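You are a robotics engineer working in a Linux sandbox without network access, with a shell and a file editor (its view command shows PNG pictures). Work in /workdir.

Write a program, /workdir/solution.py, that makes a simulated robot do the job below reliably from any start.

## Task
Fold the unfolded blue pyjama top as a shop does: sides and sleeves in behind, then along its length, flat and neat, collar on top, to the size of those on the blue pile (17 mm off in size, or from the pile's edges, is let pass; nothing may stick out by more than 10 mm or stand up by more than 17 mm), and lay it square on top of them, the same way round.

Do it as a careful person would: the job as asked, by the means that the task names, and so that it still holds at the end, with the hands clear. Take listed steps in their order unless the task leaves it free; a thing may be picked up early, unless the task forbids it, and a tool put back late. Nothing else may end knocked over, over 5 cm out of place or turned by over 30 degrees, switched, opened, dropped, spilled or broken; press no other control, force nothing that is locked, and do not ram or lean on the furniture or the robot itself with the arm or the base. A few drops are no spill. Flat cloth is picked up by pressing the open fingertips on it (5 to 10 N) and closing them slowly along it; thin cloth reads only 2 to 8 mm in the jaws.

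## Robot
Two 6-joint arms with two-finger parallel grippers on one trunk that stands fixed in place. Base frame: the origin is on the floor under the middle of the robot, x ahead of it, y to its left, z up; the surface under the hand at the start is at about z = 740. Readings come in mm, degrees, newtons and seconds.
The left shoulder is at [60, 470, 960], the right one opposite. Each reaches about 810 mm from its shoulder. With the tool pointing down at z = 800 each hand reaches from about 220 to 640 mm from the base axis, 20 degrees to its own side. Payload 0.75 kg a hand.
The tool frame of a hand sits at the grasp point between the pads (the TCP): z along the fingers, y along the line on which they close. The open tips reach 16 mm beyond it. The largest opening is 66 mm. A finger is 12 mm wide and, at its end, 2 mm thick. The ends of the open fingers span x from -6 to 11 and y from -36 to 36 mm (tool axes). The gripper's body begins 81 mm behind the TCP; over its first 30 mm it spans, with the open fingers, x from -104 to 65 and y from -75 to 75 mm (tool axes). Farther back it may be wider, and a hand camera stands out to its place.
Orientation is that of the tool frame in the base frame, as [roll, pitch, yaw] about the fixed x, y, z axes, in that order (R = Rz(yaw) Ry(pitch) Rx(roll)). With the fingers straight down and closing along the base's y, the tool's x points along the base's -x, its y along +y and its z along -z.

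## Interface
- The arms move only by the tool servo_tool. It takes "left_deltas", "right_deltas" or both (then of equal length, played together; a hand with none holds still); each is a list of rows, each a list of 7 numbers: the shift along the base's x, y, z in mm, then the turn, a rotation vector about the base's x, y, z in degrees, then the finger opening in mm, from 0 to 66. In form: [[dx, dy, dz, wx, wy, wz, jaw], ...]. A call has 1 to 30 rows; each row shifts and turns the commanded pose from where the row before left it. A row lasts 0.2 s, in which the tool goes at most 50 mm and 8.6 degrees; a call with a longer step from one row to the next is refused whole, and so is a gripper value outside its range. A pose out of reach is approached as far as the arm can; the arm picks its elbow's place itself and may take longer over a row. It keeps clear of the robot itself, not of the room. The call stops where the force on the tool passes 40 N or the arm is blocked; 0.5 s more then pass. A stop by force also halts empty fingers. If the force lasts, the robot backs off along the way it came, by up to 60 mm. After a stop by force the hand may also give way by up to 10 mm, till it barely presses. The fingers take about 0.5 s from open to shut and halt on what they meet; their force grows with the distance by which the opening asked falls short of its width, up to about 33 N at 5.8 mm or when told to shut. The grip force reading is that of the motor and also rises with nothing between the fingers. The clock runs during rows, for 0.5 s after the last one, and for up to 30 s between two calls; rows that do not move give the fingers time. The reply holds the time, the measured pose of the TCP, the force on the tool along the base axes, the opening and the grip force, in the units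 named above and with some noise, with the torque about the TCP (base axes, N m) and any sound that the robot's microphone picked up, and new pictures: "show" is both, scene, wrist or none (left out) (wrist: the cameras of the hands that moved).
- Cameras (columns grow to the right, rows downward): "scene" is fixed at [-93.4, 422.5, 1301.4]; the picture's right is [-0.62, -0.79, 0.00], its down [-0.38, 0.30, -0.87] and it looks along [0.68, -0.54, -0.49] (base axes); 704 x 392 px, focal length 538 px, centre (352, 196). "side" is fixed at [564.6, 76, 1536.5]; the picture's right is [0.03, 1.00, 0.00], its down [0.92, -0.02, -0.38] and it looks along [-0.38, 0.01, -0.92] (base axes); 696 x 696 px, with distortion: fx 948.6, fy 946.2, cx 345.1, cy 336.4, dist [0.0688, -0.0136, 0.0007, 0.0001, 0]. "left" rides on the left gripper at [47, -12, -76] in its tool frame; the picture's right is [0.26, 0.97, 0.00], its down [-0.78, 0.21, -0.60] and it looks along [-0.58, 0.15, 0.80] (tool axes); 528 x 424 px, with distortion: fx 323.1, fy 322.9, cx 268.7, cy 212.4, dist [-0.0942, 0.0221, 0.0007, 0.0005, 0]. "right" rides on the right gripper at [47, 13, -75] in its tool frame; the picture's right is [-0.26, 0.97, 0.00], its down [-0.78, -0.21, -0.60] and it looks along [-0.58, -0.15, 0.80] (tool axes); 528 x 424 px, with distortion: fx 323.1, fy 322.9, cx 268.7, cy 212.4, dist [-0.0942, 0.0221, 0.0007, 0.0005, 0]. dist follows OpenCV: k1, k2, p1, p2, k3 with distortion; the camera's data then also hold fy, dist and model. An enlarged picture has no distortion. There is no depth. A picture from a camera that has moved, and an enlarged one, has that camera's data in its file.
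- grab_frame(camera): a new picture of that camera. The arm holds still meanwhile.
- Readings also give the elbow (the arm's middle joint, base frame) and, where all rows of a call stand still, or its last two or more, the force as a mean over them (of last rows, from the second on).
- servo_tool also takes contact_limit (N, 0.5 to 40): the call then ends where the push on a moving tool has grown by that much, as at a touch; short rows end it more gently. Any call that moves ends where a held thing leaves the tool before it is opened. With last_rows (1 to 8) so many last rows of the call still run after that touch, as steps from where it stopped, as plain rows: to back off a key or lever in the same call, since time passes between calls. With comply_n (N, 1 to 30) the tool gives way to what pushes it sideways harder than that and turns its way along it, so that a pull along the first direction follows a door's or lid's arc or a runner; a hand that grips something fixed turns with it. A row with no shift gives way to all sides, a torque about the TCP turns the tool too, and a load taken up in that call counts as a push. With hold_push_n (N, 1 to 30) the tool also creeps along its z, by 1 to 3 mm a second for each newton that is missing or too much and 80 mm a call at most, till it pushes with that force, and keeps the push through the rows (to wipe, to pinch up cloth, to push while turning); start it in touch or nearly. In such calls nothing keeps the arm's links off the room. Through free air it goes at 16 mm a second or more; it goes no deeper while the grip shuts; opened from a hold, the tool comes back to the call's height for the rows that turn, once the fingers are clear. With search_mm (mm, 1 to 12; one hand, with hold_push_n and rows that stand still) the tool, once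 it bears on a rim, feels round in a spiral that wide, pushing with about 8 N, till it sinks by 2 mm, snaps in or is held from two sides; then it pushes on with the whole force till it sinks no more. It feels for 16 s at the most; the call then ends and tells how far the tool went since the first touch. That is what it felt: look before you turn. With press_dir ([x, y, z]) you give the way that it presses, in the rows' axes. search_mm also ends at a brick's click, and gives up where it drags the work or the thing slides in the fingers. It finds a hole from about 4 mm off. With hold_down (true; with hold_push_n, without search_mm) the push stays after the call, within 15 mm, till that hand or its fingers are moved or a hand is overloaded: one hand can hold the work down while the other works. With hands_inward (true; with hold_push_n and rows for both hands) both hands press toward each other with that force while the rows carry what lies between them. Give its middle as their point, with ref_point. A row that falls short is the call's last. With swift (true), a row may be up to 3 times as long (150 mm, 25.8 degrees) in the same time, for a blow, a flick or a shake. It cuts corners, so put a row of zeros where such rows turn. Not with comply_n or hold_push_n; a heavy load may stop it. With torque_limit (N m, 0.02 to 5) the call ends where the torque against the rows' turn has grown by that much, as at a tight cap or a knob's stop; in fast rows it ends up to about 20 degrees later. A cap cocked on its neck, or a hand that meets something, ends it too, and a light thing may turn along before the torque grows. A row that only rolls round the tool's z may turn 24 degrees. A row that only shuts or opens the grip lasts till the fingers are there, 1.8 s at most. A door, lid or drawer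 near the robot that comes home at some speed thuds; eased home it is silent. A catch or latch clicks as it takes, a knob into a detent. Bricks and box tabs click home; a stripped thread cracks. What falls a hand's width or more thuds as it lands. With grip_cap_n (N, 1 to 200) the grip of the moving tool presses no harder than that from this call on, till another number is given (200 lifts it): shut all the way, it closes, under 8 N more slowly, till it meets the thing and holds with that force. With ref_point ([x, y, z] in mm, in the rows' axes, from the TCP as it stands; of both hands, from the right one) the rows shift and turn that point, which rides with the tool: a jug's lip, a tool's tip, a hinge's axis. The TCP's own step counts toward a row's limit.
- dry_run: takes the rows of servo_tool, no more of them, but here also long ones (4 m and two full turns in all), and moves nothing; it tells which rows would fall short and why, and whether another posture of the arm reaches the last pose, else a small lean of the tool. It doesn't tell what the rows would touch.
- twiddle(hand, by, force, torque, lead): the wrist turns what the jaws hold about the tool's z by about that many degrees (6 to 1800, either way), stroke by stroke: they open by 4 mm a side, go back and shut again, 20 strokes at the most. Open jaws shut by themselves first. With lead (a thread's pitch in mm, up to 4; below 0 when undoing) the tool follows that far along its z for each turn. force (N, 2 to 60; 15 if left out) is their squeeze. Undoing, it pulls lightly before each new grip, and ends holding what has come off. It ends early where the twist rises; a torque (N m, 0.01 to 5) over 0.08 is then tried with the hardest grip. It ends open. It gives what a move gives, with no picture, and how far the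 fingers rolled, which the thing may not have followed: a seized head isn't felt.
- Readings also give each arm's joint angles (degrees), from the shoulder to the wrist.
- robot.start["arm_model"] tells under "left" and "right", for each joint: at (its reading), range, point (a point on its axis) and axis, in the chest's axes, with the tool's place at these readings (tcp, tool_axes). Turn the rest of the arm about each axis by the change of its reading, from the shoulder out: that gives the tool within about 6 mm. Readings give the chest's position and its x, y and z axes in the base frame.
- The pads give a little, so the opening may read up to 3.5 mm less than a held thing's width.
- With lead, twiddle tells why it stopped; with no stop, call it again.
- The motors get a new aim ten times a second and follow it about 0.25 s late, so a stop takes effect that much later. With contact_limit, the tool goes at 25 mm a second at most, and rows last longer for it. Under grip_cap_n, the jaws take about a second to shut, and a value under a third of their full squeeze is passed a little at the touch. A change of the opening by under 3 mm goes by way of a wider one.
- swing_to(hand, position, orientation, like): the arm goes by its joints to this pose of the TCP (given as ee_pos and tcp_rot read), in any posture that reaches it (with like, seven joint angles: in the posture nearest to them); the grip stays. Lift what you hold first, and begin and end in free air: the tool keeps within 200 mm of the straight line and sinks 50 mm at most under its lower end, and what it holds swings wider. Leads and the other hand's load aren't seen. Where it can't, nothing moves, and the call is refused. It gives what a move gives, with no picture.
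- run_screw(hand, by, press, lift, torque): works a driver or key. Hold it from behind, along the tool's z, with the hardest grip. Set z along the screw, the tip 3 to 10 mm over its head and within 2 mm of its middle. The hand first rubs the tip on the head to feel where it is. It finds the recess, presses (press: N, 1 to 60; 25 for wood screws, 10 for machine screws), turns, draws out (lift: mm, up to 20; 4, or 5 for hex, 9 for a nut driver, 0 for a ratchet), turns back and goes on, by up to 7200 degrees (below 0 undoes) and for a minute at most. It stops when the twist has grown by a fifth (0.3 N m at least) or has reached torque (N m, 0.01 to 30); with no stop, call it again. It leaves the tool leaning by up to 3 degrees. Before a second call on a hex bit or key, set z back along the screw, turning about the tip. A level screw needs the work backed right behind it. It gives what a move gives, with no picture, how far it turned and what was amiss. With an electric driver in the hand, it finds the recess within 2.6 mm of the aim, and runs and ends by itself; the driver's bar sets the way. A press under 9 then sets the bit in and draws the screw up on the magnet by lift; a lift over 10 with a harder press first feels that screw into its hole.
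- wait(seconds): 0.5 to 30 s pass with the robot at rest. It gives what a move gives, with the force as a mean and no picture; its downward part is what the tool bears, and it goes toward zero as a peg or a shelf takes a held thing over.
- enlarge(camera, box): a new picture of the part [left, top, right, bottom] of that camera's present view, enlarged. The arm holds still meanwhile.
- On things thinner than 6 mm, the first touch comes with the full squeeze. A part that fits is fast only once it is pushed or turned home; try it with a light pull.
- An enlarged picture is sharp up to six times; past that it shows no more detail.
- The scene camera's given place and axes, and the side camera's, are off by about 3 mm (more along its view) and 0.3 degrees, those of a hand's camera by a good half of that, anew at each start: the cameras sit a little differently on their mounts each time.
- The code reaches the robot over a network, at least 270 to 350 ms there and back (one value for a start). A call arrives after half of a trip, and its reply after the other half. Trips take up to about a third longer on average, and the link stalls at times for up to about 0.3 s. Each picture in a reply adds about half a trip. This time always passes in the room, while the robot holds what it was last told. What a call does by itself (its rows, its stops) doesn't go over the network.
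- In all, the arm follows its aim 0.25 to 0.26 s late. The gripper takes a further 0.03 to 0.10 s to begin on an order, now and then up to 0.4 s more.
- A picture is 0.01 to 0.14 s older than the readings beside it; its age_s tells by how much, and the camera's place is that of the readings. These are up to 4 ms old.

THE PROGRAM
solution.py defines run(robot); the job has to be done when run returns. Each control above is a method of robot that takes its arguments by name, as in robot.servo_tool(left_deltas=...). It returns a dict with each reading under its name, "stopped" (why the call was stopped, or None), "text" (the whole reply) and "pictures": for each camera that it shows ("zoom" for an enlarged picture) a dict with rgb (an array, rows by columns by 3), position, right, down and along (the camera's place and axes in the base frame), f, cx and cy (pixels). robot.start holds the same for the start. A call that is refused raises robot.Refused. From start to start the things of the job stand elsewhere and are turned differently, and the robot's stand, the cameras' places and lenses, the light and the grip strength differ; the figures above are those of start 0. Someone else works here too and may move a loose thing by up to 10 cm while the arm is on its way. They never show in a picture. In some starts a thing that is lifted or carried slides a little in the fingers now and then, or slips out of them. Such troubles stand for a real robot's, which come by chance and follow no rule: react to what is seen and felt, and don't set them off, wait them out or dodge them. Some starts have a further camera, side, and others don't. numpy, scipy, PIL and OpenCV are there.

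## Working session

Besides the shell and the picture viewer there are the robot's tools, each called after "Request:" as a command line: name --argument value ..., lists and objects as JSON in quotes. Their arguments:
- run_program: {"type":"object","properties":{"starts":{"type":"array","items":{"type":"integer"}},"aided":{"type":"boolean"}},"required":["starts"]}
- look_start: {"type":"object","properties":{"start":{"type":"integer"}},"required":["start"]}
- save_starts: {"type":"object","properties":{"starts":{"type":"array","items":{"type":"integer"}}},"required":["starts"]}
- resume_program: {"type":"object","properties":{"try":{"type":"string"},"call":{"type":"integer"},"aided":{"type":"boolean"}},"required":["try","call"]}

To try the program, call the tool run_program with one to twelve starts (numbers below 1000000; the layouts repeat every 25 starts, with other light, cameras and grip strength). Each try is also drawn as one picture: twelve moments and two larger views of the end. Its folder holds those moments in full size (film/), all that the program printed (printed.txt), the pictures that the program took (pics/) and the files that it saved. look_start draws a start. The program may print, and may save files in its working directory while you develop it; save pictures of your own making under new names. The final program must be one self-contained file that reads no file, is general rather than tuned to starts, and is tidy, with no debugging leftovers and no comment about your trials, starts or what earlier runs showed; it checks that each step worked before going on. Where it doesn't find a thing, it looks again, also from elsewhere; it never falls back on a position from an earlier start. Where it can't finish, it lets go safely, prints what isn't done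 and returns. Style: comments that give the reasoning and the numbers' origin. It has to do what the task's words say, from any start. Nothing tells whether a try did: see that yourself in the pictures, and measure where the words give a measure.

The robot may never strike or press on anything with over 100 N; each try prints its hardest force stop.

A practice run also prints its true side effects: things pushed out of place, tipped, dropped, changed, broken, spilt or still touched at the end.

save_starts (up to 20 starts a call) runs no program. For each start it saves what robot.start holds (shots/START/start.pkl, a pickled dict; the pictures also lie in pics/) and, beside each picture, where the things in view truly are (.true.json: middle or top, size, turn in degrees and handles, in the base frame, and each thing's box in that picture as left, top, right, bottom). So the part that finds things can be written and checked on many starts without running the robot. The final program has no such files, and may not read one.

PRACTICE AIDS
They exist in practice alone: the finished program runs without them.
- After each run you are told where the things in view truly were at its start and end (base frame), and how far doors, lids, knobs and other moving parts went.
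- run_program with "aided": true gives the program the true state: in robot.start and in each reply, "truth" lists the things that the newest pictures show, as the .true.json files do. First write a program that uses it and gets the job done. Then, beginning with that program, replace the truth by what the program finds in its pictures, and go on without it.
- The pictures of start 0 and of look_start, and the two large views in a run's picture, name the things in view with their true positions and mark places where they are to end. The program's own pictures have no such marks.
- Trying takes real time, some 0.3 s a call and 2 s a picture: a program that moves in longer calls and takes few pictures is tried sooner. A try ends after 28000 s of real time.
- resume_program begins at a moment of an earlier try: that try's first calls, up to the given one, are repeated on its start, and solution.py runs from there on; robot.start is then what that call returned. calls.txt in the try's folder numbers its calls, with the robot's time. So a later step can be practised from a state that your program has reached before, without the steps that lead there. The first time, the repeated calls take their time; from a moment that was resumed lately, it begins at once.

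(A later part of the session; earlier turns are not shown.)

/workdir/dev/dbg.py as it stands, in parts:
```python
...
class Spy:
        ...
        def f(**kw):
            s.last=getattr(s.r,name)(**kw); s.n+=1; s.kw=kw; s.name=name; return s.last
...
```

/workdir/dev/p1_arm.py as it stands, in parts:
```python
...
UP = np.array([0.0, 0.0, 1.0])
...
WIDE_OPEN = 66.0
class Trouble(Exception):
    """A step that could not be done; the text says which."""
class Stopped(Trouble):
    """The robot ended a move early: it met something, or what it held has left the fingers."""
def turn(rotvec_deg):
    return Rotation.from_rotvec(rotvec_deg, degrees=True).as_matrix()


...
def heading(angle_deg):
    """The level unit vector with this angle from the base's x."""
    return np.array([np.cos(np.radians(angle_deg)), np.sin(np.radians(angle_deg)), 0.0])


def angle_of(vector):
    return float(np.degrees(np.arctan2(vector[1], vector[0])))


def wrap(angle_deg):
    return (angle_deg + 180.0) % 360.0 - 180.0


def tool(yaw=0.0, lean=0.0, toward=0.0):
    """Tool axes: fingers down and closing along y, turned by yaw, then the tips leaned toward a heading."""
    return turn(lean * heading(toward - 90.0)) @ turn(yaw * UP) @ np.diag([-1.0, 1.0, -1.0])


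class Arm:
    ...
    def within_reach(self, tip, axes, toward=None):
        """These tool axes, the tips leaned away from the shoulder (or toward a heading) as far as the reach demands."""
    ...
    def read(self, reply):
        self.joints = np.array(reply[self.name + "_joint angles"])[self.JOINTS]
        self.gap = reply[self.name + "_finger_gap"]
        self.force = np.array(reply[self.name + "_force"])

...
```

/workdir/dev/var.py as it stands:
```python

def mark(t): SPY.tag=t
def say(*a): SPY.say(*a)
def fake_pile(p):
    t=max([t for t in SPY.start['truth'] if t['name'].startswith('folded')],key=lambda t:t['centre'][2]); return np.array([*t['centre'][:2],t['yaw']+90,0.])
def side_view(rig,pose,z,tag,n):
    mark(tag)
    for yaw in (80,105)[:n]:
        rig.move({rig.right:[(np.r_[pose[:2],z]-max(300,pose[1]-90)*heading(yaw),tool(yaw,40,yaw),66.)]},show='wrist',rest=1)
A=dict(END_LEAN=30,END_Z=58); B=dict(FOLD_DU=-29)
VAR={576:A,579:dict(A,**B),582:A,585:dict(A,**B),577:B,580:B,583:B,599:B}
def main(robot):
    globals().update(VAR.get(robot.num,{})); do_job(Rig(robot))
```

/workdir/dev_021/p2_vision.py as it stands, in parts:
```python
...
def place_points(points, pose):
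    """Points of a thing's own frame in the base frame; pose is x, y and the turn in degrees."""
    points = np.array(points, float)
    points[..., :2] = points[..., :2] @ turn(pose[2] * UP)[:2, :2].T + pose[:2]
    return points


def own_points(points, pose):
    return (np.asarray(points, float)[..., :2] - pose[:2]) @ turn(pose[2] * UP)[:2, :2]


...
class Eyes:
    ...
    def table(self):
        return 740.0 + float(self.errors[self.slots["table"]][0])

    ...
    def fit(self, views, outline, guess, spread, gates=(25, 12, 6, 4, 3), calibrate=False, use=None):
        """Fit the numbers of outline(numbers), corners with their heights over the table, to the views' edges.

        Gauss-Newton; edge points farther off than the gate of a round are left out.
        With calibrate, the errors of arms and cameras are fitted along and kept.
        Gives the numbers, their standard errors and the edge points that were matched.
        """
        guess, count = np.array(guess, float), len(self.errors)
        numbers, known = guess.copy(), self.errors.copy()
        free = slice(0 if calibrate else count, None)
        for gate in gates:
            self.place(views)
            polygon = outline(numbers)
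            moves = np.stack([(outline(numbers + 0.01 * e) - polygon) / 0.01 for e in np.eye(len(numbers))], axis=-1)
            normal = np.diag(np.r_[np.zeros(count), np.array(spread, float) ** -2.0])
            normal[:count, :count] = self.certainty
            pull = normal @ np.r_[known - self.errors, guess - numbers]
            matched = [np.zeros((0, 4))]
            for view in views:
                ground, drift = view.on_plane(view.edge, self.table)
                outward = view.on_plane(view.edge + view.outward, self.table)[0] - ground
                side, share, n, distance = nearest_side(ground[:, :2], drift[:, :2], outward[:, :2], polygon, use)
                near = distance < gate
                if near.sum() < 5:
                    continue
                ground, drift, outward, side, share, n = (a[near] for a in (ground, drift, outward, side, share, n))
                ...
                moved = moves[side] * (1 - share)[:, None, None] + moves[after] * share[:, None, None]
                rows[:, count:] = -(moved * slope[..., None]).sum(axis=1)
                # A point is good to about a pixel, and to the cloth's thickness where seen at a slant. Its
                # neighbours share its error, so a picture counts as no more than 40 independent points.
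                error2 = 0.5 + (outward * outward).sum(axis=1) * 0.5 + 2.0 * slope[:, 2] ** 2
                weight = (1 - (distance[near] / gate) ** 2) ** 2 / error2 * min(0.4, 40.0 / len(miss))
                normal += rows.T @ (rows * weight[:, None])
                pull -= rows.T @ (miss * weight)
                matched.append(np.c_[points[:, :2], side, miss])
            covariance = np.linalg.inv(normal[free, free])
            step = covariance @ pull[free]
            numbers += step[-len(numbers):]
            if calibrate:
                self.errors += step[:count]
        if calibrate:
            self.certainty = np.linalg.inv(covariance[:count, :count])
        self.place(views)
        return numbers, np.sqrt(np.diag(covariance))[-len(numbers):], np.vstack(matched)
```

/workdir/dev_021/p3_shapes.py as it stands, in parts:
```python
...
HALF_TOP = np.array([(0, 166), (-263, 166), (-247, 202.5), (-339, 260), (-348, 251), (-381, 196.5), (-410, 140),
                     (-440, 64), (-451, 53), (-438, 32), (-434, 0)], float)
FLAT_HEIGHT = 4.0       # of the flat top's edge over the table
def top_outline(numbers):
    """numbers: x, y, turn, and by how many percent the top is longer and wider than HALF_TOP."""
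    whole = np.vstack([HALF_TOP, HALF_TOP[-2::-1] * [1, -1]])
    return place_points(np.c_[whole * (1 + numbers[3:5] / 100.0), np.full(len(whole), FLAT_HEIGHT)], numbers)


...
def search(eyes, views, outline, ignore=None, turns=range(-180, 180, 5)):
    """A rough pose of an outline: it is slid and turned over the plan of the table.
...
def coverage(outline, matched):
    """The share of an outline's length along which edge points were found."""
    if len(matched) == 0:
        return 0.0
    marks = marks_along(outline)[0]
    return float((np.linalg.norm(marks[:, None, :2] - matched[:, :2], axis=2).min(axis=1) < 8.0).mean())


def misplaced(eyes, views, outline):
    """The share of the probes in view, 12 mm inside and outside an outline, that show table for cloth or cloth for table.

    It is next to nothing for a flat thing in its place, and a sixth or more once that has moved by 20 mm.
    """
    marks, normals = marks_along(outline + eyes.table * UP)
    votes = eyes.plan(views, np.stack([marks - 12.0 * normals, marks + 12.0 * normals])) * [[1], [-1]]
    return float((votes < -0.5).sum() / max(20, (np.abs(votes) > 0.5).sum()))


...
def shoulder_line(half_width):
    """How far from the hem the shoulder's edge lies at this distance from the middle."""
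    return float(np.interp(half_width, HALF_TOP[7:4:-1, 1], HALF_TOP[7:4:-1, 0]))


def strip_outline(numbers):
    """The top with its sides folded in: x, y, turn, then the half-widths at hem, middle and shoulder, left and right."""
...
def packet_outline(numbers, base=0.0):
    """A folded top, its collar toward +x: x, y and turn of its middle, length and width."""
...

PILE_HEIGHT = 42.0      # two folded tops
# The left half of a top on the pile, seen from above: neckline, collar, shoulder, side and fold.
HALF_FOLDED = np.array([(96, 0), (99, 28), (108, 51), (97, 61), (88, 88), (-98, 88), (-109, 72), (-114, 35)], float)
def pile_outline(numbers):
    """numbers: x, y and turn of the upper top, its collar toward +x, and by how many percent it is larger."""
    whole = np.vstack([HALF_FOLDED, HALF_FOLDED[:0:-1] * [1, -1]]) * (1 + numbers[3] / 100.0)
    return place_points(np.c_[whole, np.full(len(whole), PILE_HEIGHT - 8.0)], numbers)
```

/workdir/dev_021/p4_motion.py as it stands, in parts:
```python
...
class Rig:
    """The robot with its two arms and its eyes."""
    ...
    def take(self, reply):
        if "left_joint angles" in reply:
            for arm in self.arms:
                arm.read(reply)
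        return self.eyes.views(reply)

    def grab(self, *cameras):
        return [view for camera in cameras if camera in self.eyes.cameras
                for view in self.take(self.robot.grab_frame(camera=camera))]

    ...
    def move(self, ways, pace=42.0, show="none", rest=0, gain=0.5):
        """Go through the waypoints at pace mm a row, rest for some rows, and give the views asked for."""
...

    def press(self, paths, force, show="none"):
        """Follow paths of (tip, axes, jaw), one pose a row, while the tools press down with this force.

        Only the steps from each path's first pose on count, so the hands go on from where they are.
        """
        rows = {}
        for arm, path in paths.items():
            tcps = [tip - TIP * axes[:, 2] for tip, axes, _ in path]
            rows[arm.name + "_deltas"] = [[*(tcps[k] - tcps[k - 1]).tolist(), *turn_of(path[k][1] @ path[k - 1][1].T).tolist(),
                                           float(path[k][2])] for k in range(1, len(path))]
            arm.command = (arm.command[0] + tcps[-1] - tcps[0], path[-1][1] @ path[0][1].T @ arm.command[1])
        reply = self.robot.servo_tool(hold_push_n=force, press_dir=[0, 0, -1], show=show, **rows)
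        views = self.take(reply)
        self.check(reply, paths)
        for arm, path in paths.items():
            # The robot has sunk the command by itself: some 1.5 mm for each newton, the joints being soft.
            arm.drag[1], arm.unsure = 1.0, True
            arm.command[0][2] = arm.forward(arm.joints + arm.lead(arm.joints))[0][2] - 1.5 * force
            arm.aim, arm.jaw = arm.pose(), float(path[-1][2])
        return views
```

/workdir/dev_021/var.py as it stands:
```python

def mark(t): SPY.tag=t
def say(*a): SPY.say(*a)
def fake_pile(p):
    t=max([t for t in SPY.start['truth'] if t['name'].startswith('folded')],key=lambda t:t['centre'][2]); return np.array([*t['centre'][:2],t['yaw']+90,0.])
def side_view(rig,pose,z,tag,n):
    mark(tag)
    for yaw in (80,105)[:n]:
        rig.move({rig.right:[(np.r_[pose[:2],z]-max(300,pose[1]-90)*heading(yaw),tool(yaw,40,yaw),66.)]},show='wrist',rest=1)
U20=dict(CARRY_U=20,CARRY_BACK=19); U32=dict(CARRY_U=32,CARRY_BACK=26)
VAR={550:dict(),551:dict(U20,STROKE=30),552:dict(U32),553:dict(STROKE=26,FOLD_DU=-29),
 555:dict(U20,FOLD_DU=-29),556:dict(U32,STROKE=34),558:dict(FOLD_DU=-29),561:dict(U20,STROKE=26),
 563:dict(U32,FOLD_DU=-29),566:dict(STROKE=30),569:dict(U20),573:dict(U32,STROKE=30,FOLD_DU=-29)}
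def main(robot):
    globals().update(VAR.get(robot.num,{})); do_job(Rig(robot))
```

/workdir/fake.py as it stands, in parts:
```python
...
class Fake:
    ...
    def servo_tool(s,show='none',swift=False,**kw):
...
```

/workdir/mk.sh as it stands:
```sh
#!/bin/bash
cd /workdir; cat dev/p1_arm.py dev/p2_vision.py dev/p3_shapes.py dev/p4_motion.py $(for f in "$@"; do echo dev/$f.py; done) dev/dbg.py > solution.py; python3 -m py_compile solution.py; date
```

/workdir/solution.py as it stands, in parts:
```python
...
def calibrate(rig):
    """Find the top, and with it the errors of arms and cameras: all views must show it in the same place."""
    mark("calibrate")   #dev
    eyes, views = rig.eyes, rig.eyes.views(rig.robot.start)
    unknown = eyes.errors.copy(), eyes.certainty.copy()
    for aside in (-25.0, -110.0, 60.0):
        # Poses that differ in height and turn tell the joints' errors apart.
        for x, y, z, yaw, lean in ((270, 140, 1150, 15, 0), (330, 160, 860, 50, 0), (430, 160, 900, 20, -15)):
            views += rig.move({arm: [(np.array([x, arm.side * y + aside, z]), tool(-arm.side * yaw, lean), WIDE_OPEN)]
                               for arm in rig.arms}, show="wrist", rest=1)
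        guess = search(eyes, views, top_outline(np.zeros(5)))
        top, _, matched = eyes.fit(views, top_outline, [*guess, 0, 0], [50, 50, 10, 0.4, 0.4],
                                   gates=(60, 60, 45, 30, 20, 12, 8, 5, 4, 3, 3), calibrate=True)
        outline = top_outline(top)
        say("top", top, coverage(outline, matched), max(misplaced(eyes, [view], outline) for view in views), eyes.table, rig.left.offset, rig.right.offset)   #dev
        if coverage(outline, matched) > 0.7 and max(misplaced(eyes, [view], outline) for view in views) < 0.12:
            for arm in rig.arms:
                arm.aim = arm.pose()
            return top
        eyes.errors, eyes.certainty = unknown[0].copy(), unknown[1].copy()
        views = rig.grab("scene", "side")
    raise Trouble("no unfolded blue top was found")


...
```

```bash
cd /workdir && cp -r dev dev_022 && cat > dev/p5_task.py <<'E'


# ---------------------------------------------------------------- hands on cloth

HOLDING = 1.2       # mm in the jaws: empty ones read under 1, a pinched sleeve 2 to 3, the folded top 7 to 12


class Pinch:
    """A grip on an edge: the inner finger holds the cloth down at a spot while the outer one scoops the edge up."""

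    def __init__(self, spot, outward, axes, width, more_lean=0.0):
        self.spot, self.outward, self.axes, self.width, self.more_lean = spot, outward, axes, width, more_lean

    def at(self, shut=0.0, height=0.0):
        """The hand's (tip, axes, jaw), this share of the way shut, with the lower fingertip this high over the spot."""
        axes = turn(shut * self.more_lean * np.cross(UP, self.outward)) @ self.axes
        jaw, across = self.width * (1 - shut), axes[:, 1] * np.sign(axes[:, 1] @ self.outward)
        return self.spot + (jaw / 2 + 1) * across * [1, 1, -1] + height * UP, axes, jaw


def hover(rig, pinches, heights):
    """Come over the spots by stages, each of which takes out more of the arms' error; gives the hands' views."""
    mark("hover")   #dev
    for height in heights:
        views = rig.move({arm: [pinch.at(0, height)] for arm, pinch in pinches.items()},
                         show="wrist" if height == heights[-1] else "none", rest=1, gain=0.8)
    return views


def close_on(rig, pinches, force, steps):
    """Press the open fingertips down and shut them slowly, the hands moving so that the inner finger stays put."""
    mark("down")   #dev
    rig.move({arm: [pinch.at(0, 6)] for arm, pinch in pinches.items()}, pace=15, rest=1, gain=0)
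    mark("press")   #dev
    # The push must be complete before the fingers shut, as the tool then sinks no farther: that takes 2 s.
    misses = {arm: (arm.pose()[0] - pinch.at()[0]) * [0.8, 0.8, 0] for arm, pinch in pinches.items()}
    rig.press({arm: [(pinch.at()[0] + misses[arm], pinch.axes, pinch.width)] + [pinch.at()] * 10
               for arm, pinch in pinches.items()}, force)
    mark("close")   #dev
    rig.press({arm: [pinch.at(shut) for shut in np.linspace(0, 1, steps + 1)] for arm, pinch in pinches.items()}, force)
    late = [arm for arm in pinches if arm.gap > 15]     # a gripper is slow to begin now and then
    if late:
        rig.press({arm: [pinches[arm].at(1)] * 5 for arm in late}, force)


def grip(rig, pinches, force, least_gap, steps=4):
    """Pinch from hovering. Gives the pinches that caught less than least_gap; those hands have let go and risen."""
    try:
        close_on(rig, pinches, force, steps)
        failed = {arm: pinch for arm, pinch in pinches.items() if not least_gap <= arm.gap <= 18.0}
    except Stopped:
        failed = dict(pinches)
    if failed:      # the outer finger goes back the way it came, so that the edge falls flat
        mark("letgo")   #dev
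        rig.move({arm: [pinch.at(0.5, 10), pinch.at(0, 10)] for arm, pinch in failed.items()}, pace=15, rest=1, gain=0)
        rig.move({arm: [pinch.at(0, 55)] for arm, pinch in failed.items()}, rest=1)
    return failed


def clear_hands(rig):
    """Lower whatever is held till it lies, open, and lift the hands off it."""
    mark("clear")   #dev
    low = rig.eyes.table + PILE_HEIGHT + 15     # clear of the pile, and too low for anything to fall
    for arm in rig.arms:
        arm.aim = arm.pose()
    holding = [arm for arm in rig.arms if arm.jaw == 0 and arm.gap >= HOLDING]
    if holding:
        rig.move({arm: [(np.minimum(arm.aim[0], [np.inf, np.inf, low]), arm.aim[1], 0.0)] for arm in holding}, pace=25, gain=0)
    rig.move({arm: [(*arm.aim, 40.0)] for arm in rig.arms}, rest=3, gain=0)
    rig.move({arm: [(np.maximum(arm.aim[0], [-np.inf, -np.inf, low + 100]), arm.aim[1], 40.0)] for arm in rig.arms}, pace=25)


def slide(rig, pose, goal, spot, outline=None, spread=2.0, lean=0.0):
    """Slide cloth over the table from one pose to another, under the shut fingertips of both hands.

    The fingertips press on the spot (u, v) of the cloth's own frame and on its mirror image, and part
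    by a little so that the cloth between them stays smooth; near together, the wrists must lean apart.
    With an outline, the hands look first and leave the cloth alone if it is no longer there.
    """
    pose = np.array(pose[:3])
    shift = np.r_[goal[:2] - pose[:2], wrap(goal[2] - pose[2])]

    def tip(arm, share, height=0.0):
        return place_points([spot[0], arm.side * (spot[1] + spread * share), rig.eyes.table + height], pose + shift * share)

    axes = {arm: arm.within_reach(tip(arm, 1), arm.within_reach(tip(arm, 0), tool(0, lean, -arm.side * 90)))
            for arm in rig.arms}
    mark("reach")   #dev
    views = rig.move({arm: [(tip(arm, 0, 70), axes[arm], 0.0)] for arm in rig.arms}, rest=1, gain=0.8,
                     show="none" if outline is None else "both")
    if outline is not None: say("  misplaced", misplaced(rig.eyes, views, outline))   #dev
    if outline is not None and misplaced(rig.eyes, views, outline) > MOVED:
        return
    rig.move({arm: [(tip(arm, 0, 10), axes[arm], 0.0)] for arm in rig.arms}, pace=30, rest=1)
    count = min(int(max(np.linalg.norm(tip(arm, 1) - tip(arm, 0)) for arm in rig.arms) / 14) + 2, 24)
    mark("slide")   #dev
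    # Six rows at rest let the push grow; 4 N is enough to take both layers along.
    rig.press({arm: [(tip(arm, share), axes[arm], 0.0) for share in np.r_[np.zeros(6), np.linspace(0, 1, count + 1)]]
               for arm in rig.arms}, 4.0)
    rig.move({arm: [(arm.aim[0] + 60 * UP, axes[arm], 0.0)] for arm in rig.arms}, rest=1)


# ---------------------------------------------------------------- looking round

def lookout(arm, x=330.0, y=190.0, z=1020.0):
    """A pose from which the hand's camera sees the middle of the table, with the hand well clear of it."""
    return np.array([x, arm.side * y, z]), tool(-arm.side * 35, 10, -arm.side * 90), WIDE_OPEN


def survey(rig, *place):
    return rig.move({arm: [lookout(arm, *place)] for arm in rig.arms}, show="both", rest=1) + rig.grab("side")


def calibrate(rig):
    """Find the top, and with it the errors of arms and cameras: all views must show it in the same place."""
    mark("calibrate")   #dev
    eyes, views = rig.eyes, rig.eyes.views(rig.robot.start)
    unknown = eyes.errors.copy(), eyes.certainty.copy()
    for aside in (-25.0, -110.0, 60.0):     # the middle of the table first, then either side of it
        # Poses that differ in height and turn tell the joints' errors apart.
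        for x, y, z, yaw, lean in ((270, 140, 1150, 15, 0), (330, 160, 860, 50, 0), (430, 160, 900, 20, -15)):
            views += rig.move({arm: [(np.array([x, arm.side * y + aside, z]), tool(-arm.side * yaw, lean), WIDE_OPEN)]
                               for arm in rig.arms}, show="wrist", rest=1)
        guess = search(eyes, views, top_outline(np.zeros(5)))
        top, matched = eyes.fit(views, top_outline, [*guess, 0, 0], [50, 50, 10, 0.4, 0.4],
                                gates=(60, 60, 45, 30, 20, 12, 8, 5, 4, 3, 3), calibrate=True)
        top[2], outline = wrap(top[2]), top_outline(top)
        say("top", top, coverage(outline, matched), max(misplaced(eyes, [view], outline) for view in views), eyes.table, eyes.cameras)   #dev
        if coverage(outline, matched) > 0.7 and max(misplaced(eyes, [view], outline) for view in views) < MOVED:
            for arm in rig.arms:
                arm.aim = arm.pose()
            return top
        eyes.errors, eyes.certainty = unknown[0].copy(), unknown[1].copy()
        views = rig.grab("scene", "side")
    raise Trouble("no unfolded blue top was found")


def locate(rig, outline, guess, spread, ignore, what, views=None):
    """Fit an outline near a guess. Where it isn't there, search the table for it, then look again from higher up."""
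    for place in ((), (270.0, 150.0, 1140.0)):
        views = views or survey(rig, *place)
        for searching in (False, True):
            start = np.array(guess, float)
            if searching:
                start[:3] = search(rig.eyes, views, outline(np.r_[0, 0, 0, start[3:]]), ignore,
                                   start[2] + np.arange(-45, 46, 5))
            numbers, matched = rig.eyes.fit(views, outline, start, spread, gates=(40, 28, 18, 12, 8, 5, 4))
            say(what.split()[-1] + "?", numbers, round(coverage(outline(numbers), matched), 2), round(misplaced(rig.eyes, views, outline(numbers)), 2))   #dev
            if coverage(outline(numbers), matched) > 0.55 and misplaced(rig.eyes, views, outline(numbers)) < MOVED:
                return numbers, views
        views = None
    raise Trouble(what + " is not to be seen lying flat")


def look_down_on(rig, arm, pose):
    """From 380 mm up, leaned so that the camera looks straight down past the fingers."""
    yaw = np.clip(pose[2], -40.0, 40.0)
    return rig.move({arm: [(place_points([-10, -20 * arm.side, 1120], [*pose[:2], yaw]), tool(yaw, -17, yaw), WIDE_OPEN)]},
                    show="wrist", rest=1)


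def find_pile(rig, ignore, guess=None):
    """The pile's pose. It is sought at the guess, then at either side of the table; ignore is the loose top's outline."""
    places = [] if guess is None else [guess]
    places += [np.array([x, side * y, 0.0]) for side in (1, -1) for x, y in ((350.0, 400.0), (420.0, 300.0))]
    closer_looks = 2
    while places:
        place = places.pop(0)
        arm = rig.left if place[1] > 0 else rig.right
        views = look_down_on(rig, arm, place)
        rough, fits = search(rig.eyes, views, pile_outline(np.zeros(4)), ignore), []
        for about in (0, 180):      # only the collar's outline tells which way round it lies
            pile, matched = rig.eyes.fit(views, pile_outline, [*(rough + [0, 0, about]), 0], [20, 20, 8, 3],
                                         gates=(25, 15, 10, 6, 4, 3, 2.5))
            pile[2] = wrap(pile[2])
            fits.append((coverage(pile_outline(pile), matched), pile))
        (other, _), (share, pile) = sorted(fits, key=lambda fit: fit[0])
        say("pile", pile, [f[0] for f in fits])   #dev
        if getattr(SPY.r, "fake", 0): return fake_pile(pile)   #dev
        if share > 0.72 and share - other > 0.04:       # the collar's tips are about a tenth of the outline
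            return pile
        if share > 0.35 and closer_looks:
            places.insert(0, pile)
            closer_looks -= 1
    raise Trouble("the blue pile was not found")


# ---------------------------------------------------------------- laying the top out

HEM_X = 702.0       # with the hem here, the shoulders can be lifted and drawn back without nearing the robot's stand
SLEEVE_TIP = (-337.0, 260.0)        # the cuff's outer corner in HALF_TOP


def working_place(top, pile):
    """Where the top is folded: straight ahead, 25 to 50 mm toward the free side, its sleeve 43 mm clear of the pile."""
    side, slope = np.sign(pile[1]), np.radians(pile[2])
    pile_edge = abs(pile[1]) - FOLDED[1] / 2 / np.cos(slope) + side * np.tan(slope) * (HEM_X + SLEEVE_TIP[0] - pile[0])
    aside = min(np.clip(side * place_points([-175, 0], top)[1], -50, -25), pile_edge - SLEEVE_TIP[1] - 43)
    return np.array([max(HEM_X, top[0] + 5), side * aside, top[2] - np.clip(top[2], -30, 30), *top[3:]])


def find_top(rig, guess, pile):
    mark("survey0")   #dev
    return locate(rig, top_outline, guess, [15, 15, 4, 0.01, 0.01], pile_outline(pile), "the unfolded top")


def square_up(rig, top, pile):
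    """Bring the flat top to its working place. Gives its pose there.

    Cloth that is pushed rucks up ahead of the finger, so the top is only ever drawn: forward by its
    middle, which turns and shifts it, and then 8 mm more from near the hem, which smooths it. One
    that lies too far out for that is first drawn back by its shoulders.
    """
    for _ in range(3):
        if top[0] + 115 * abs(np.sin(np.radians(top[2]))) > HEM_X + 20:
            goal = top - [top[0] - HEM_X + 50, 0, top[2] / 2, 0, 0]
            slide(rig, top, goal, (-370, 115), top_outline(top))
            top = find_top(rig, goal, pile)[0]
        goal = working_place(top, pile)
        slide(rig, top, goal, (-175, 115), top_outline(top))
        top, views = find_top(rig, goal, pile)
        lower_sides = np.isin(np.arange(21), (0, 19, 20))       # the hem and the seams that rise from it
        hem_end = rig.eyes.fit(views, top_outline, top, [10, 10, 3, 0.01, 0.01], use=lower_sides)[0]
        say("  hem end", hem_end - top)   #dev
        goal[0] = max(goal[0], top[0]) + 8
        SPY.goal = goal   #dev
        slide(rig, hem_end, goal, (-80, 138), top_outline(top))
        top = find_top(rig, goal, pile)[0]
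        say("squared", top, goal)   #dev
        if top[0] > HEM_X - 10 and abs(place_points([-175, 0], top)[1] - goal[1]) < 20 and abs(top[2]) < 5:
            return top
    raise Trouble("the top could not be laid straight")


# ---------------------------------------------------------------- folding the sides in

SLEEVE_BITE = 26.0      # deep enough for the outer finger to scoop up both layers of the cuff
FOLD_V = 90.0           # the fold line: half the pile's width, less what the roll bulges beyond it
FOLD_DU = -26.0         # the cuff is laid this much nearer the collar, which draws the side in down to the hem


def sleeve_pinch(rig, arm, top, tip):
    return Pinch(place_points([tip[0], arm.side * (tip[1] - SLEEVE_BITE), rig.eyes.table], top),
                 heading(top[2] + arm.side * 90), tool(top[2]), SLEEVE_BITE + 14)


def aim_at_sleeves(rig, top):
    """Hover over both cuffs. Gives the pinches, or None if the top has gone from under the hands."""
    views = hover(rig, {arm: sleeve_pinch(rig, arm, top, SLEEVE_TIP) for arm in rig.arms}, (90, 40))
    if misplaced(rig.eyes, views, top_outline(top)) > MOVED:
        return None
    pinches, sides = {}, np.arange(21)
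    for arm in rig.arms:    # seen from so near, the sleeve's place is free of what is left of the arm's errors
        sleeve = sides < 6 if arm.side > 0 else (sides >= 14) & (sides < 20)
        near = rig.eyes.fit([view for view in views if view.arm is arm], top_outline, top, [4, 4, 1, 0.01, 0.01],
                            gates=(15, 10, 6, 4), use=sleeve)[0]
        pinches[arm] = sleeve_pinch(rig, arm, near, SLEEVE_TIP)
    return pinches


def fold_side(rig, arm, top, tip):
    """Take the cuff over the fold line on a flat arc, so that it never lifts the body, and lay it down."""
    radius = tip[1] - SLEEVE_BITE - 2 - FOLD_V

    def on_arc(share):
        angle = np.pi * share
        along = np.interp(share, [0, 0.2, 0.5, 0.8, 1], [0, 1.5, 5, 5, FOLD_DU]) * (tip[1] - FOLD_V) / (SLEEVE_TIP[1] - FOLD_V)
        height = 8 + 10 * share + 0.6 * radius * np.sin(angle) * (1 - 0.3 * abs(np.cos(angle)))
        point = [tip[0] + along, arm.side * (FOLD_V + radius * np.cos(angle)), rig.eyes.table + height]
        return place_points(point, top), tool(top[2]), 0.0

    mark("over")   #dev
    try:
        rig.move({arm: [on_arc(share) for share in np.arange(1, 9) / 10]}, pace=40)
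        rig.move({arm: [on_arc(0.9), on_arc(1.0)]}, pace=20, rest=1)
    except Stopped:
        pass    # the next look shows where the sleeve has fallen
    (point, axes), onward = arm.aim, heading(top[2] - arm.side * 90)
    mark("open")   #dev
    # The hand goes on by half the opening, so that the finger on the sleeve's side does not push it back.
    rig.move({arm: [(point + 12 * onward, axes, 30.0)]}, pace=6, rest=1, gain=0)
    rig.move({arm: [(point + 14 * onward + 45 * UP, axes, 30.0), lookout(arm, y=220, z=900)]}, pace=40)


def outermost(rig, views, top, side):
    """Where the cloth about the sleeve reaches farthest out from the top's middle on this side: (u, v)."""
    us, vs = np.meshgrid(np.arange(-420.0, -220.0, 4.0), np.arange(60.0, 284.0, 4.0), indexing="ij")
    plan = rig.eyes.plan(views, place_points(np.dstack([us, side * vs, np.full_like(us, rig.eyes.table + 6)]), top))
    reach = 58.0 + 4.0 * ((plan > 0.5) & (np.cumsum(plan < -0.5, axis=1) == 0)).sum(axis=1)
    return float(us[reach > reach.max() - 6, 0].mean()), float(reach.max())


def find_strip(rig, guess, pile, views=None):
    strip = locate(rig, strip_outline, [*guess[:3]] + [FOLD_V + 2] * 6, [10, 10, 3] + [15] * 6, pile_outline(pile),
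                   "the top with its sides folded", views)[0]
    say("strip", strip)   #dev
    return strip


def fold_sides(rig, top, pile):
    """Fold both sides with their sleeves onto the back. Gives the strip that is left."""
    for _ in range(3):
        top = square_up(rig, top, pile)
        pinches = aim_at_sleeves(rig, top)
        if pinches:
            break
        clear_hands(rig)
        top = find_top(rig, top, pile)[0]
    else:
        raise Trouble("the top did not stay where it was laid")
    tips = {arm: SLEEVE_TIP for arm in sorted(rig.arms, key=lambda arm: arm.side * pile[1])}
    for attempt in range(4):
        if attempt:     # a sleeve that was missed or has slipped is taken a little deeper, where it now lies
            pinches = {arm: sleeve_pinch(rig, arm, top, np.add(tip, [0, -4])) for arm, tip in tips.items()}
            hover(rig, pinches, (90, 40))
        missed = grip(rig, pinches, 6.0, HOLDING)       # the hand that waits its turn holds the top in place
        for arm, tip in tips.items():
            if arm not in missed:
                fold_side(rig, arm, top, tip)
        mark("survey1")   #dev
        views = survey(rig)
        tips = {arm: outermost(rig, views, top, arm.side) for arm in tips}
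        say("outermost", list(tips.values()))   #dev
        tips = {arm: tip for arm, tip in tips.items() if tip[1] > FOLD_V + 45}
        if not tips:
            return find_strip(rig, top, pile, views)
    raise Trouble("a side could not be folded in")


# ---------------------------------------------------------------- folding along the length

SHOULDER_BITE = 25.0    # reaches past the shoulder's edge into the side that is folded over it
OVERLAP = 8.0           # the roll takes up length, so the collar goes this far beyond the hem
LAY_HEIGHT = 38.0       # of the fingertips as they let go: just over both halves
LAY_SHIFT = -7.0        # away from the pile: carrying shears the upper half toward it by about as much
FLIP = [(-217, 212, 0, 0), (-80, 175, 0, 0)]
FLIP_PACE = 150
SLIP = 0   #dev


def shoulder_axes(arm, yaw, pitch, twist):
    """Jaws that close along the strip. The wrists lean apart, or the two hands would meet."""
    return turn(pitch * heading(yaw - 90)) @ tool(yaw + arm.side * (90 - twist), 17, yaw - arm.side * 90)


def take_shoulders(rig, strip):
    """Pinch both shoulders. Gives where on the strip each hand holds, or None if the strip has gone from under them."""
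    holds, empty = {}, rig.arms
    for deeper, least_gap in ((0, 2.0), (6, 2.0), (12, HOLDING)):       # at the last try a thin hold will do
        pinches = {}
        for arm in empty:
            half = strip[5 if arm.side > 0 else 8]
            holds[arm] = np.array([shoulder_line(half) + SHOULDER_BITE + deeper, arm.side * (half - 15), rig.eyes.table])
            axes = turn(-arm.side * 15 * UP) @ shoulder_axes(arm, strip[2], 6, 0)       # square to the shoulder's slope
            pinches[arm] = Pinch(place_points(holds[arm], strip), heading(strip[2] + 180), axes, SHOULDER_BITE + deeper + 16)
        views = hover(rig, pinches, (45,) if deeper else (100, 45))
        if not deeper and misplaced(rig.eyes, views, strip_outline(strip)) > MOVED:
            return None
        empty = grip(rig, pinches, 7.0, least_gap)
        if not empty:
            return holds
    raise Trouble("a shoulder could not be picked up")


def find_hem(rig, views, strip):
    """The pose of the hem's end of a strip that has been drawn toward the robot."""
    us = np.arange(-260.0, 20.0, 3.0)
    plan = rig.eyes.plan(views, place_points([[(u, v, rig.eyes.table + FLAT_HEIGHT) for u in us] for v in (-30, 0, 30)], strip))
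    end = us[np.cumsum(plan.sum(axis=0)).argmax()]      # most cloth before it and most table after it
    guess = [*place_points([end, 0.3 * (strip[3] - strip[6])], strip), strip[2], *(strip[3:5] + strip[6:8]) / 2]
    hem, matched = rig.eyes.fit(views, lower_outline, guess, [6, 8, 2.0, 3, 3], gates=(25, 20, 12, 8, 5, 4),
                                use=np.arange(6) != 2)
    say("hem", hem, np.array(guess), end, len(matched))   #dev
    return hem


def turn_over(rig, strip, holds, side):
    """Lift the held shoulders, draw the hem within reach, and lay the upper half over the lower. Gives the hem's pose."""
    arms, (start, middle, _) = rig.arms, np.mean(list(holds.values()), axis=0)
    span = holds[rig.left][1] - middle

    def at(arm, pose, along, height, pitch, twist, across=0.0, jaw=0.0):
        tip = place_points([along, arm.side * span + across, rig.eyes.table + height], pose)
        return tip, arm.within_reach(tip, shoulder_axes(arm, pose[2], pitch, twist), pose[2] - arm.side * 90), jaw

    mark("raise")   #dev
    # 95 mm back and 150 mm up brings the hem some 170 mm nearer, and leaves the sleeves lying on the slope.
    views = rig.move({arm: [(place_points(holds[arm], strip) + 35 * UP, arm.aim[1], 0.0),
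                            at(arm, strip, start - 43, 120, 12, 25, middle), at(arm, strip, start - 95, 150, 12, 25, middle)]
                      for arm in arms}, pace=35, show="both", rest=1) + rig.grab("side")
    if SLIP: fake_slip(rig)   #dev
    if min(arm.gap for arm in arms) < HOLDING:
        raise Stopped("a shoulder has slipped")
    hem = find_hem(rig, views, strip)
    lay, end = np.r_[place_points([0, LAY_SHIFT * side], hem), hem[2]], HALF_TOP[:, 0].min() - start + OVERLAP
    mark("flip")   #dev
    rig.move({arm: [at(arm, lay, along, height - arm.side * side * tilt, pitch, twist, side * across)
                    for (along, height, across, tilt), pitch, twist in zip(FLIP, (8, 4, 2), (8, -8, -16))]
              + [at(arm, lay, end - 3, LAY_HEIGHT + 20, 0, -25)] for arm in arms}, pace=FLIP_PACE, gain=0.7)
    mark("lay")   #dev
    rig.move({arm: [at(arm, lay, end, LAY_HEIGHT, 0, -25)] for arm in arms}, pace=15, rest=1, gain=0)
    mark("open2")   #dev
    # The hands go on by half the opening; then the open fingers sweep the pinched edge forward till it falls flat.
    rig.move({arm: [at(arm, lay, end + 14, LAY_HEIGHT, 3, -25, arm.side * 6.3, 30.0)] for arm in arms}, pace=6, rest=1, gain=0)
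    mark("sweep")   #dev
    rig.move({arm: [at(arm, lay, end + 14 + 42 * share, LAY_HEIGHT - 3, 3 + 10 * share, -25, arm.side * 6.3, 30.0)
                    for share in (0.2, 1.0)] for arm in arms}, pace=10, gain=0)
    mark("up2")   #dev
    rig.move({arm: [(arm.aim[0] + 70 * UP, arm.aim[1], 30.0), lookout(arm, 420, 130, 940)] for arm in arms}, pace=30)
    return hem


def find_packet(rig, guess, pile):
    packet, views = locate(rig, packet_outline, [*guess[:3], *FOLDED], [25, 10, 4, 20, 15], pile_outline(pile), "the folded top")
    say("packet", packet)   #dev
    return packet, views


def straighten(rig, hem, pile):
    """Look at the folded top. If it is short or askew, slide the shoulders, where they lie on the table beyond the hem."""
    mark("survey2")   #dev
    packet, views = find_packet(rig, [*place_points([-80, 0], hem), hem[2]], pile)
    collar = rig.eyes.fit(views, collar_outline, [*place_points([packet[3] / 2 - 17, 0], packet), packet[2], FOLD_V],
                          [15, 15, 6, 5], gates=(25, 15, 10, 7, 5, 4), use=np.arange(11) != 5)[0]
    line = LAY_SHIFT * np.sign(pile[1]) / 2
    beyond, aside = own_points(collar, hem) - [0, line]
    say("collar", np.array([beyond, aside, collar[2] - hem[2], collar[3]]))   #dev
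    short = FOLDED[0] - packet[3]
    if (abs(aside) < 12 and short < 10) or abs(aside) > 35:     # beyond 35 mm, it is the fit that is off
        return packet
    goal = np.r_[place_points([beyond + np.clip(short, 3, 18), line], hem), collar[2] - np.degrees(aside / FOLDED[0])]
    slide(rig, collar, goal, (-10, 68), spread=4.0, lean=17)
    mark("survey2")   #dev
    return find_packet(rig, packet, pile)[0]


def fold_lengthwise(rig, strip, pile):
    """Fold the strip so that the front of its upper half comes on top. Gives the folded top's pose and size."""
    home = strip.copy()
    for _ in range(3):
        holds = take_shoulders(rig, strip)
        try:
            if holds:
                hem = turn_over(rig, strip, holds, np.sign(pile[1]))
                return straighten(rig, hem, pile)
        except Stopped:
            pass
        # The strip has been moved, or has slipped: drawn by its hem, it lies flat again.
        clear_hands(rig)
        hem = find_hem(rig, survey(rig), strip) if holds else find_strip(rig, strip, pile)
        slide(rig, hem, home, (-60 if hem[0] < home[0] else -330, 62), lean=17)
        strip = find_strip(rig, home, pile)
    raise Trouble("the shoulders could not be laid over")


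# ---------------------------------------------------------------- onto the pile

CARRY_U = 6.0           # the top hangs straight from here, its collar's end being the lighter one
CARRY_BITE = 41.0       # deep enough for the outer finger to get under the lower half as well
CARRY_BACK = 11.0       # drawn over the pile, the top comes to lie this much toward its collar
# The held side's way across the pile's middle line and its height: high enough to lift the trailing
# side off the table, so that it does not push the pile, then down to where the hold lies on the top.
CARRY_WAY = [(-80, 125), (-20, 145), (30, 125), (53, 97), (68, 57)]
WRIST_ROOM = 650.0      # to the side of the robot's middle; the wall stands at 700
PATS = [(-10, 30), (-10, 66), (55, 30)]


def carry_pose(rig, arm, pose, across, height, along=0.0, lean=22.0):
    """The carrying hand over a top with this pose; across counts toward the side that it holds."""
    return (place_points([CARRY_U + along, arm.side * across, rig.eyes.table + height], pose),
            tool(pose[2], lean, pose[2] - arm.side * 90), 0.0)


def put_down(rig, arm, pose):
    """Lower the held side to this pose, open so that only the outer finger moves, and draw that out from under it."""
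    rig.move({arm: [pose]}, pace=25, rest=1, gain=0)
    tip, axes = arm.aim
    outward = heading(angle_of(-pose[1][:, 2]))
    steeper = turn(10 * np.cross(outward, UP)) @ axes
    mark("open3")   #dev
    # The outer finger of the leaning hand sinks as it opens; 5 mm up keeps it off the pile.
    rig.move({arm: [(tip + 18 * outward + 5 * UP, axes, 50.0)]}, pace=10, rest=2, gain=0)
    rig.move({arm: [(tip + 38 * outward + 25 * UP, steeper, 50.0), (tip + 45 * outward + 80 * UP, steeper, 50.0)]}, pace=15)


def take_packet(rig, arm, packet, bite):
    """Pinch the folded top's side through both halves and lift that side. False if that failed, and the hand is free."""
    pose = np.r_[place_points([(FOLDED[0] - packet[3]) / 2, 0], packet), packet[2]]     # the fold is what gets lined up
    across = packet[4] / 2 - bite
    # Leaning in, and more so as it shuts, the outer finger slides under the lower half like a spatula.
    spot, axes, _ = carry_pose(rig, arm, pose, across, 0, lean=16)
    pinch = {arm: Pinch(spot, heading(pose[2] + arm.side * 90), axes, min(bite + 18.5, WIDE_OPEN), more_lean=16)}
    views = hover(rig, pinch, (110, 55))
    say("  misplaced", misplaced(rig.eyes, views, packet_outline(packet)))   #dev
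    if misplaced(rig.eyes, views, packet_outline(packet)) > 2 * MOVED or grip(rig, pinch, 8.0, 5.0, steps=6):
        return False
    mark("hang")   #dev
    views = rig.move({arm: [carry_pose(rig, arm, pose, across - 4, 30, lean=30), carry_pose(rig, arm, pose, across - 26, 80)]},
                     pace=30, rest=1, show="wrist")
    # The jaws cannot tell if the lower half was missed, but then there is still cloth on the table below them.
    us, vs = np.meshgrid(np.arange(8.0, 19.0, 2.0), np.arange(0.0, 15.0, 2.0))
    below = place_points(np.dstack([CARRY_U + us, arm.side * (across + vs), np.full_like(us, rig.eyes.table + 8)]), pose)
    say("  left below", (rig.eyes.plan(views, below) > 0.5).mean(), (rig.eyes.plan(views, below) < -0.5).mean())   #dev
    if arm.gap > 3.8 and (rig.eyes.plan(views, below) > 0.5).mean() < 0.5:
        return True
    put_down(rig, arm, carry_pose(rig, arm, pose, across + 8, 22, lean=32))
    return False


def lay_on_pile(rig, arm, pile):
    """Draw the held top up over the pile's side and lay it down. False if it had to be left on the table."""
    beside = carry_pose(rig, arm, pile, -165, 75, -CARRY_BACK)
    beside[0][0] = max(beside[0][0], 305)       # the fold stays clear of the table's near edge
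    mark("bring")   #dev
    views = rig.move({arm: [beside]}, pace=40, gain=0.8, show="wrist")
    say("  pile misplaced", misplaced(rig.eyes, views, pile_outline(pile)))   #dev
    if misplaced(rig.eyes, views, pile_outline(pile)) > 2 * MOVED or arm.gap < 3.8:
        put_down(rig, arm, (beside[0] - 53 * UP, beside[1], 0.0))
        return False
    # The more the hand leans as it lets go, the flatter the pinched side falls.
    room = (WRIST_ROOM - abs(pile[1]) - CARRY_WAY[-1][0]) / arm.HAND
    lean = float(np.clip(np.degrees(np.arcsin(np.clip(room, 0.0, 1.0))), 20, 36))
    way = [carry_pose(rig, arm, pile, *point, CARRY_BACK * (share - 1), 22 + (lean - 22) * share)
           for point, share in zip(CARRY_WAY, (0, 0, 0.3, 0.7, 1))]
    mark("lay3")   #dev
    rig.move({arm: way[:1]}, pace=40, gain=0.8)
    rig.move({arm: way[1:-1]}, pace=25, gain=0)
    put_down(rig, arm, way[-1])
    return True


def pat_flat(rig, arm, pile):
    """Press down the hump that the pinch leaves. The pile slides easily, so the fingers go only straight down and up."""
    for along, jaw in PATS:
        mark(f"t_{PATS.index((along, jaw))}")   #dev
        above, down = ((place_points([along, arm.side * CARRY_WAY[-1][0], rig.eyes.table + PILE_HEIGHT + height], pile),
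                        tool(pile[2] + arm.side * 90), jaw) for height in (62, 9))
        rig.move({arm: [above]}, rest=1)
        try:
            rig.move({arm: [down, down, above]}, pace=15, gain=0)
        except Stopped:
            rig.move({arm: [above]})


def stack(rig, packet, pile):
    """Take the folded top to the pile and lay it on top. Gives the hand that did it, and the pile's pose."""
    arm, other = (rig.left, rig.right) if pile[1] > 0 else (rig.right, rig.left)
    for attempt in range(4):
        rig.move({other: [lookout(other, 280, 300, 1000)]})
        mark("pile2")   #dev
        pile = find_pile(rig, packet_outline(packet), pile)
        try:
            if take_packet(rig, arm, packet, CARRY_BITE + 2 * attempt) and lay_on_pile(rig, arm, pile):
                mark("pile1"); look_down_on(rig, arm, pile)   #dev
                pat_flat(rig, arm, pile)
                return arm, pile
        except Stopped:
            pass
        clear_hands(rig)
        mark("survey3")   #dev
        packet = find_packet(rig, packet, pile)[0]
    raise Trouble("the folded top could not be carried to the pile")


def inspect(rig, arm, pile):
    """Look down on the pile, with the hands clear, and measure the top that now lies on it."""
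    mark("pile3")   #dev
    views = look_down_on(rig, arm, pile)
    laid, matched = rig.eyes.fit(views, lambda numbers: packet_outline(numbers, PILE_HEIGHT), [*pile[:3], *FOLDED],
                                 [20, 20, 5, 15, 15], gates=(30, 20, 12, 8, 5))
    outline = packet_outline(laid, PILE_HEIGHT)
    say('placed', np.r_[own_points(laid, pile), laid[2] - pile[2], laid[3:]], 'cov', coverage(outline, matched), misplaced(rig.eyes, views, outline))   #dev
    side_view(rig, pile, 800, "s_pile", 1)   #dev
    if coverage(outline, matched) < 0.55 or misplaced(rig.eyes, views, outline) > MOVED:
        raise Trouble("the top does not lie neatly on the pile")
    corners = own_points(outline, pile)
    edges = np.abs(np.r_[corners.max(axis=0), -corners.min(axis=0)] - np.tile(FOLDED, 2) / 2).max()
    report = f"it measures {laid[3]:.0f} by {laid[4]:.0f} mm, its edges within {edges:.0f} mm of the pile's"
    if max(edges, *np.abs(laid[3:] - FOLDED)) > 17:     # what the task lets pass
        raise Trouble(report)
    return report


def run(robot):
    rig = Rig(robot)
    undone = ["folding the sides in", "folding along the length", "laying the top square on the pile"]
    try:
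        top = calibrate(rig)
        mark("pile0")   #dev
        pile = find_pile(rig, top_outline(top))
        strip = fold_sides(rig, top, pile)
        undone.pop(0)
        packet = fold_lengthwise(rig, strip, pile)
        undone.pop(0)
        print(f"The folded top lies on the pile: {inspect(rig, *stack(rig, packet, pile))}.")
    except (Trouble, robot.Refused) as trouble:
        say(traceback.format_exc())   #dev
        print(f"Not done: {'; '.join(undone)} ({trouble}).")
        for _ in range(2):      # after a stop the robot backs off, so a second try goes through
            try:
                clear_hands(rig)
                break
            except (Stopped, robot.Refused):
                continue
E
python3 - <<'E'
p='dev/p2_vision.py'; s=open(p).read()
s=s.replace("Gives the numbers, their standard errors and the edge points that were matched.","Gives the numbers and the edge points that were matched.")
s=s.replace("        return numbers, np.sqrt(np.diag(covariance))[-len(numbers):], np.vstack(matched)","        return numbers, np.vstack(matched)")
s=s.replace("matched = [np.zeros((0, 4))]","matched = [np.zeros((0, 2))]").replace("matched.append(np.c_[points[:, :2], side, miss])","matched.append(points[:, :2])")
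open(p,'w').write(s)
p='dev/p3_shapes.py'; s=open(p).read()
s=s.replace("matched[:, :2], axis=2)","matched, axis=2)")
s=s.replace('''def misplaced(eyes, views, outline):
    """The share of the probes in view, 12 mm inside and outside an outline, that show table for cloth or cloth for table.

    It is next to nothing for a flat thing in its place, and a sixth or more once that has moved by 20 mm.
    """
''','''MOVED = 0.15        # misplaced() is next to nothing for a flat thing in its place, and a sixth once it is 20 mm off


def misplaced(eyes, views, outline):
    """The share of the probes in view, 12 mm inside and outside an outline, that show table for cloth or cloth for table."""
''')
s=s.replace("PILE_HEIGHT = 42.0      # two folded tops\n","FOLDED = np.array([229.0, 189.0])       # length and width of the tops on the pile\nPILE_HEIGHT = 42.0                      # two of them\n")
open(p,'w').write(s)
p='dev/p4_motion.py'; s=open(p).read()
s=s.replace('def press(self, paths, force, show="none"):','def press(self, paths, force):').replace('press_dir=[0, 0, -1], show=show, **rows)\n        views = self.take(reply)','press_dir=[0, 0, -1], show="none", **rows)\n        self.take(reply)')
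s=s.replace("            arm.aim, arm.jaw = arm.pose(), float(path[-1][2])\n        return views\n","            arm.aim = arm.pose()\n")
s=s.replace("        reply = self.robot.servo_tool(hold_push_n","            arm.jaw = float(path[-1][2])\n        reply = self.robot.servo_tool(hold_push_n")
open(p,'w').write(s)
p='dev/var.py'; s=open(p).read()
a=s.index("A=dict(")
s=s[:a]+'''def fake_slip(rig):
    global SLIP
    SLIP=0; a=rig.left; rig.move({a:[(*a.aim,20.)]},rest=3,gain=0); rig.move({a:[(a.aim[0]+30*UP,a.aim[1],0.)]},rest=3,gain=0)
PEEL=dict(FLIP=[(-260,85,0,0),(-150,72,0,0)],FLIP_PACE=48)
LAT=dict(FLIP=[(-217,208,-15,0),(-80,168,-45,0)])
TILT=dict(FLIP=[(-217,195,0,15),(-85,130,0,38)])
VAR={600:PEEL,604:PEEL,609:PEEL,613:PEEL,601:LAT,606:LAT,611:LAT,615:LAT,602:TILT,607:TILT,612:TILT,617:dict(TILT,SLIP=1)}
real_run=run
def main(robot):
    globals().update(VAR.get(robot.num,{})); real_run(robot)
'''
open(p,'w').write(s)
E
tail -22 dev/p4_motion.py; ./mk.sh p5_task var; for s in 0 1 2 17; do python3 fake.py $((600+s)) 2>&1 | sort | uniq -c | sort -rn | head -5; tail -1 /tmp/fake_start$((600+s))/log.txt | cut -c1-150; done
```

```text
        return views

    def press(self, paths, force):
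        """Follow paths of (tip, axes, jaw), one pose a row, while the tools press down with this force.

        Only the steps from each path's first pose on count, so the hands go on from where they are.
        """
        rows = {}
        for arm, path in paths.items():
            tcps = [tip - TIP * axes[:, 2] for tip, axes, _ in path]
            rows[arm.name + "_deltas"] = [[*(tcps[k] - tcps[k - 1]).tolist(), *turn_of(path[k][1] @ path[k - 1][1].T).tolist(),
                                           float(path[k][2])] for k in range(1, len(path))]
            arm.command = (arm.command[0] + tcps[-1] - tcps[0], path[-1][1] @ path[0][1].T @ arm.command[1])
            arm.jaw = float(path[-1][2])
        reply = self.robot.servo_tool(hold_push_n=force, press_dir=[0, 0, -1], show="none", **rows)
        self.take(reply)
        self.check(reply, paths)
        for arm, path in paths.items():
            # The robot has sunk the command by itself: some 1.5 mm for each newton, the joints being soft.
            arm.drag[1], arm.unsure = 1.0, True
            arm.command[0][2] = arm.forward(arm.joints + arm.lead(arm.joints))[0][2] - 1.5 * force
            arm.aim = arm.pose()
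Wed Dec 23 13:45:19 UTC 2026
      1 Not done: laying the top square on the pile (the top does not lie neatly on the pile).
#70 145.4s rt4 clear_hands clear | l [ 353.1  454.1 1120. ] e=[0. 0. 0.] F=[0.6 0.1 0.2] gap=40.0 | r [294.1  95.8 899. ] e=[ 0.  0. -0.] F=[ 0.3 -0.2
      2 plan unreachable open2 left [685.2  26.  778.3] 452
      2 plan unreachable lay right [ 673.  -134.4  778.3] 342
      2 plan unreachable lay left [671.3  19.6 778.3] 442
      1 unreachable sweep right [ 624.1 -173.7 1028. ] 7.93998590693473 [ 10.9  70.   29.1 112.7  90.5  25.8]
      1 unreachable open2 right [ 623.9 -172.1 1030.1] 7.615050282342856 [ 10.8  70.   27.6 110.8  90.   28.1]
#70 151.0s rt5 clear_hands clear | l [ 326.6  374.7 1119.9] e=[0. 0. 0.] F=[-0.5  0.8  0.1] gap=40.0 | r [274.7  94.7 897.1] e=[ 0.   0.  -0.2] F=[ 0.
      2 plan unreachable open2 right [ 682.8 -115.2  781.8] 356
      2 plan unreachable open2 left [683.7  51.4 781.8] 429
      2 plan unreachable lay right [ 668.8 -108.8  781.8] 340
      2 plan unreachable lay left [669.6  45.2 781.8] 418
      1 unreachable up2 left [537.4 112.8 920.1] 4.234043808119762 [ 21.1  70.   13.9  55.6 101.1  -8.3]
#70 150.2s rt5 clear_hands clear | l [ 314.5  392.1 1120. ] e=[0. 0. 0.] F=[-0.2  0.8 -0.4] gap=40.0 | r [277.1  94.8 900.8] e=[ 0.  0. -0.] F=[-0.1 -
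      2 plan unreachable open2 left [684.6  51.3 777.9] 433
      2 plan unreachable lay left [670.6  45.  777.9] 422
      1 unreachable hang left [632.8  37.5 771.8] 20.318452825723938 [ 29.1  70.   40.   58.6  35.9 -17.8]
      1 unreachable flip left [606.   63.2 965.4] 5.943906211354512 [ 21.6  70.   38.3 113.7  76.1  17.6]
      1 unreachable flip left [602.5  61.  895.3] 5.988692550860167 [ 21.8  70.   46.7 110.   71.4  18.3]
#72 153.2s rt5 clear_hands clear | l [ 324.6  388.7 1120. ] e=[0. 0. 0.] F=[ 0.   0.4 -0.8] gap=40.0 | r [280.8  94.8 896.8] e=[ 0.  0. -0.] F=[ 0.5 -
```

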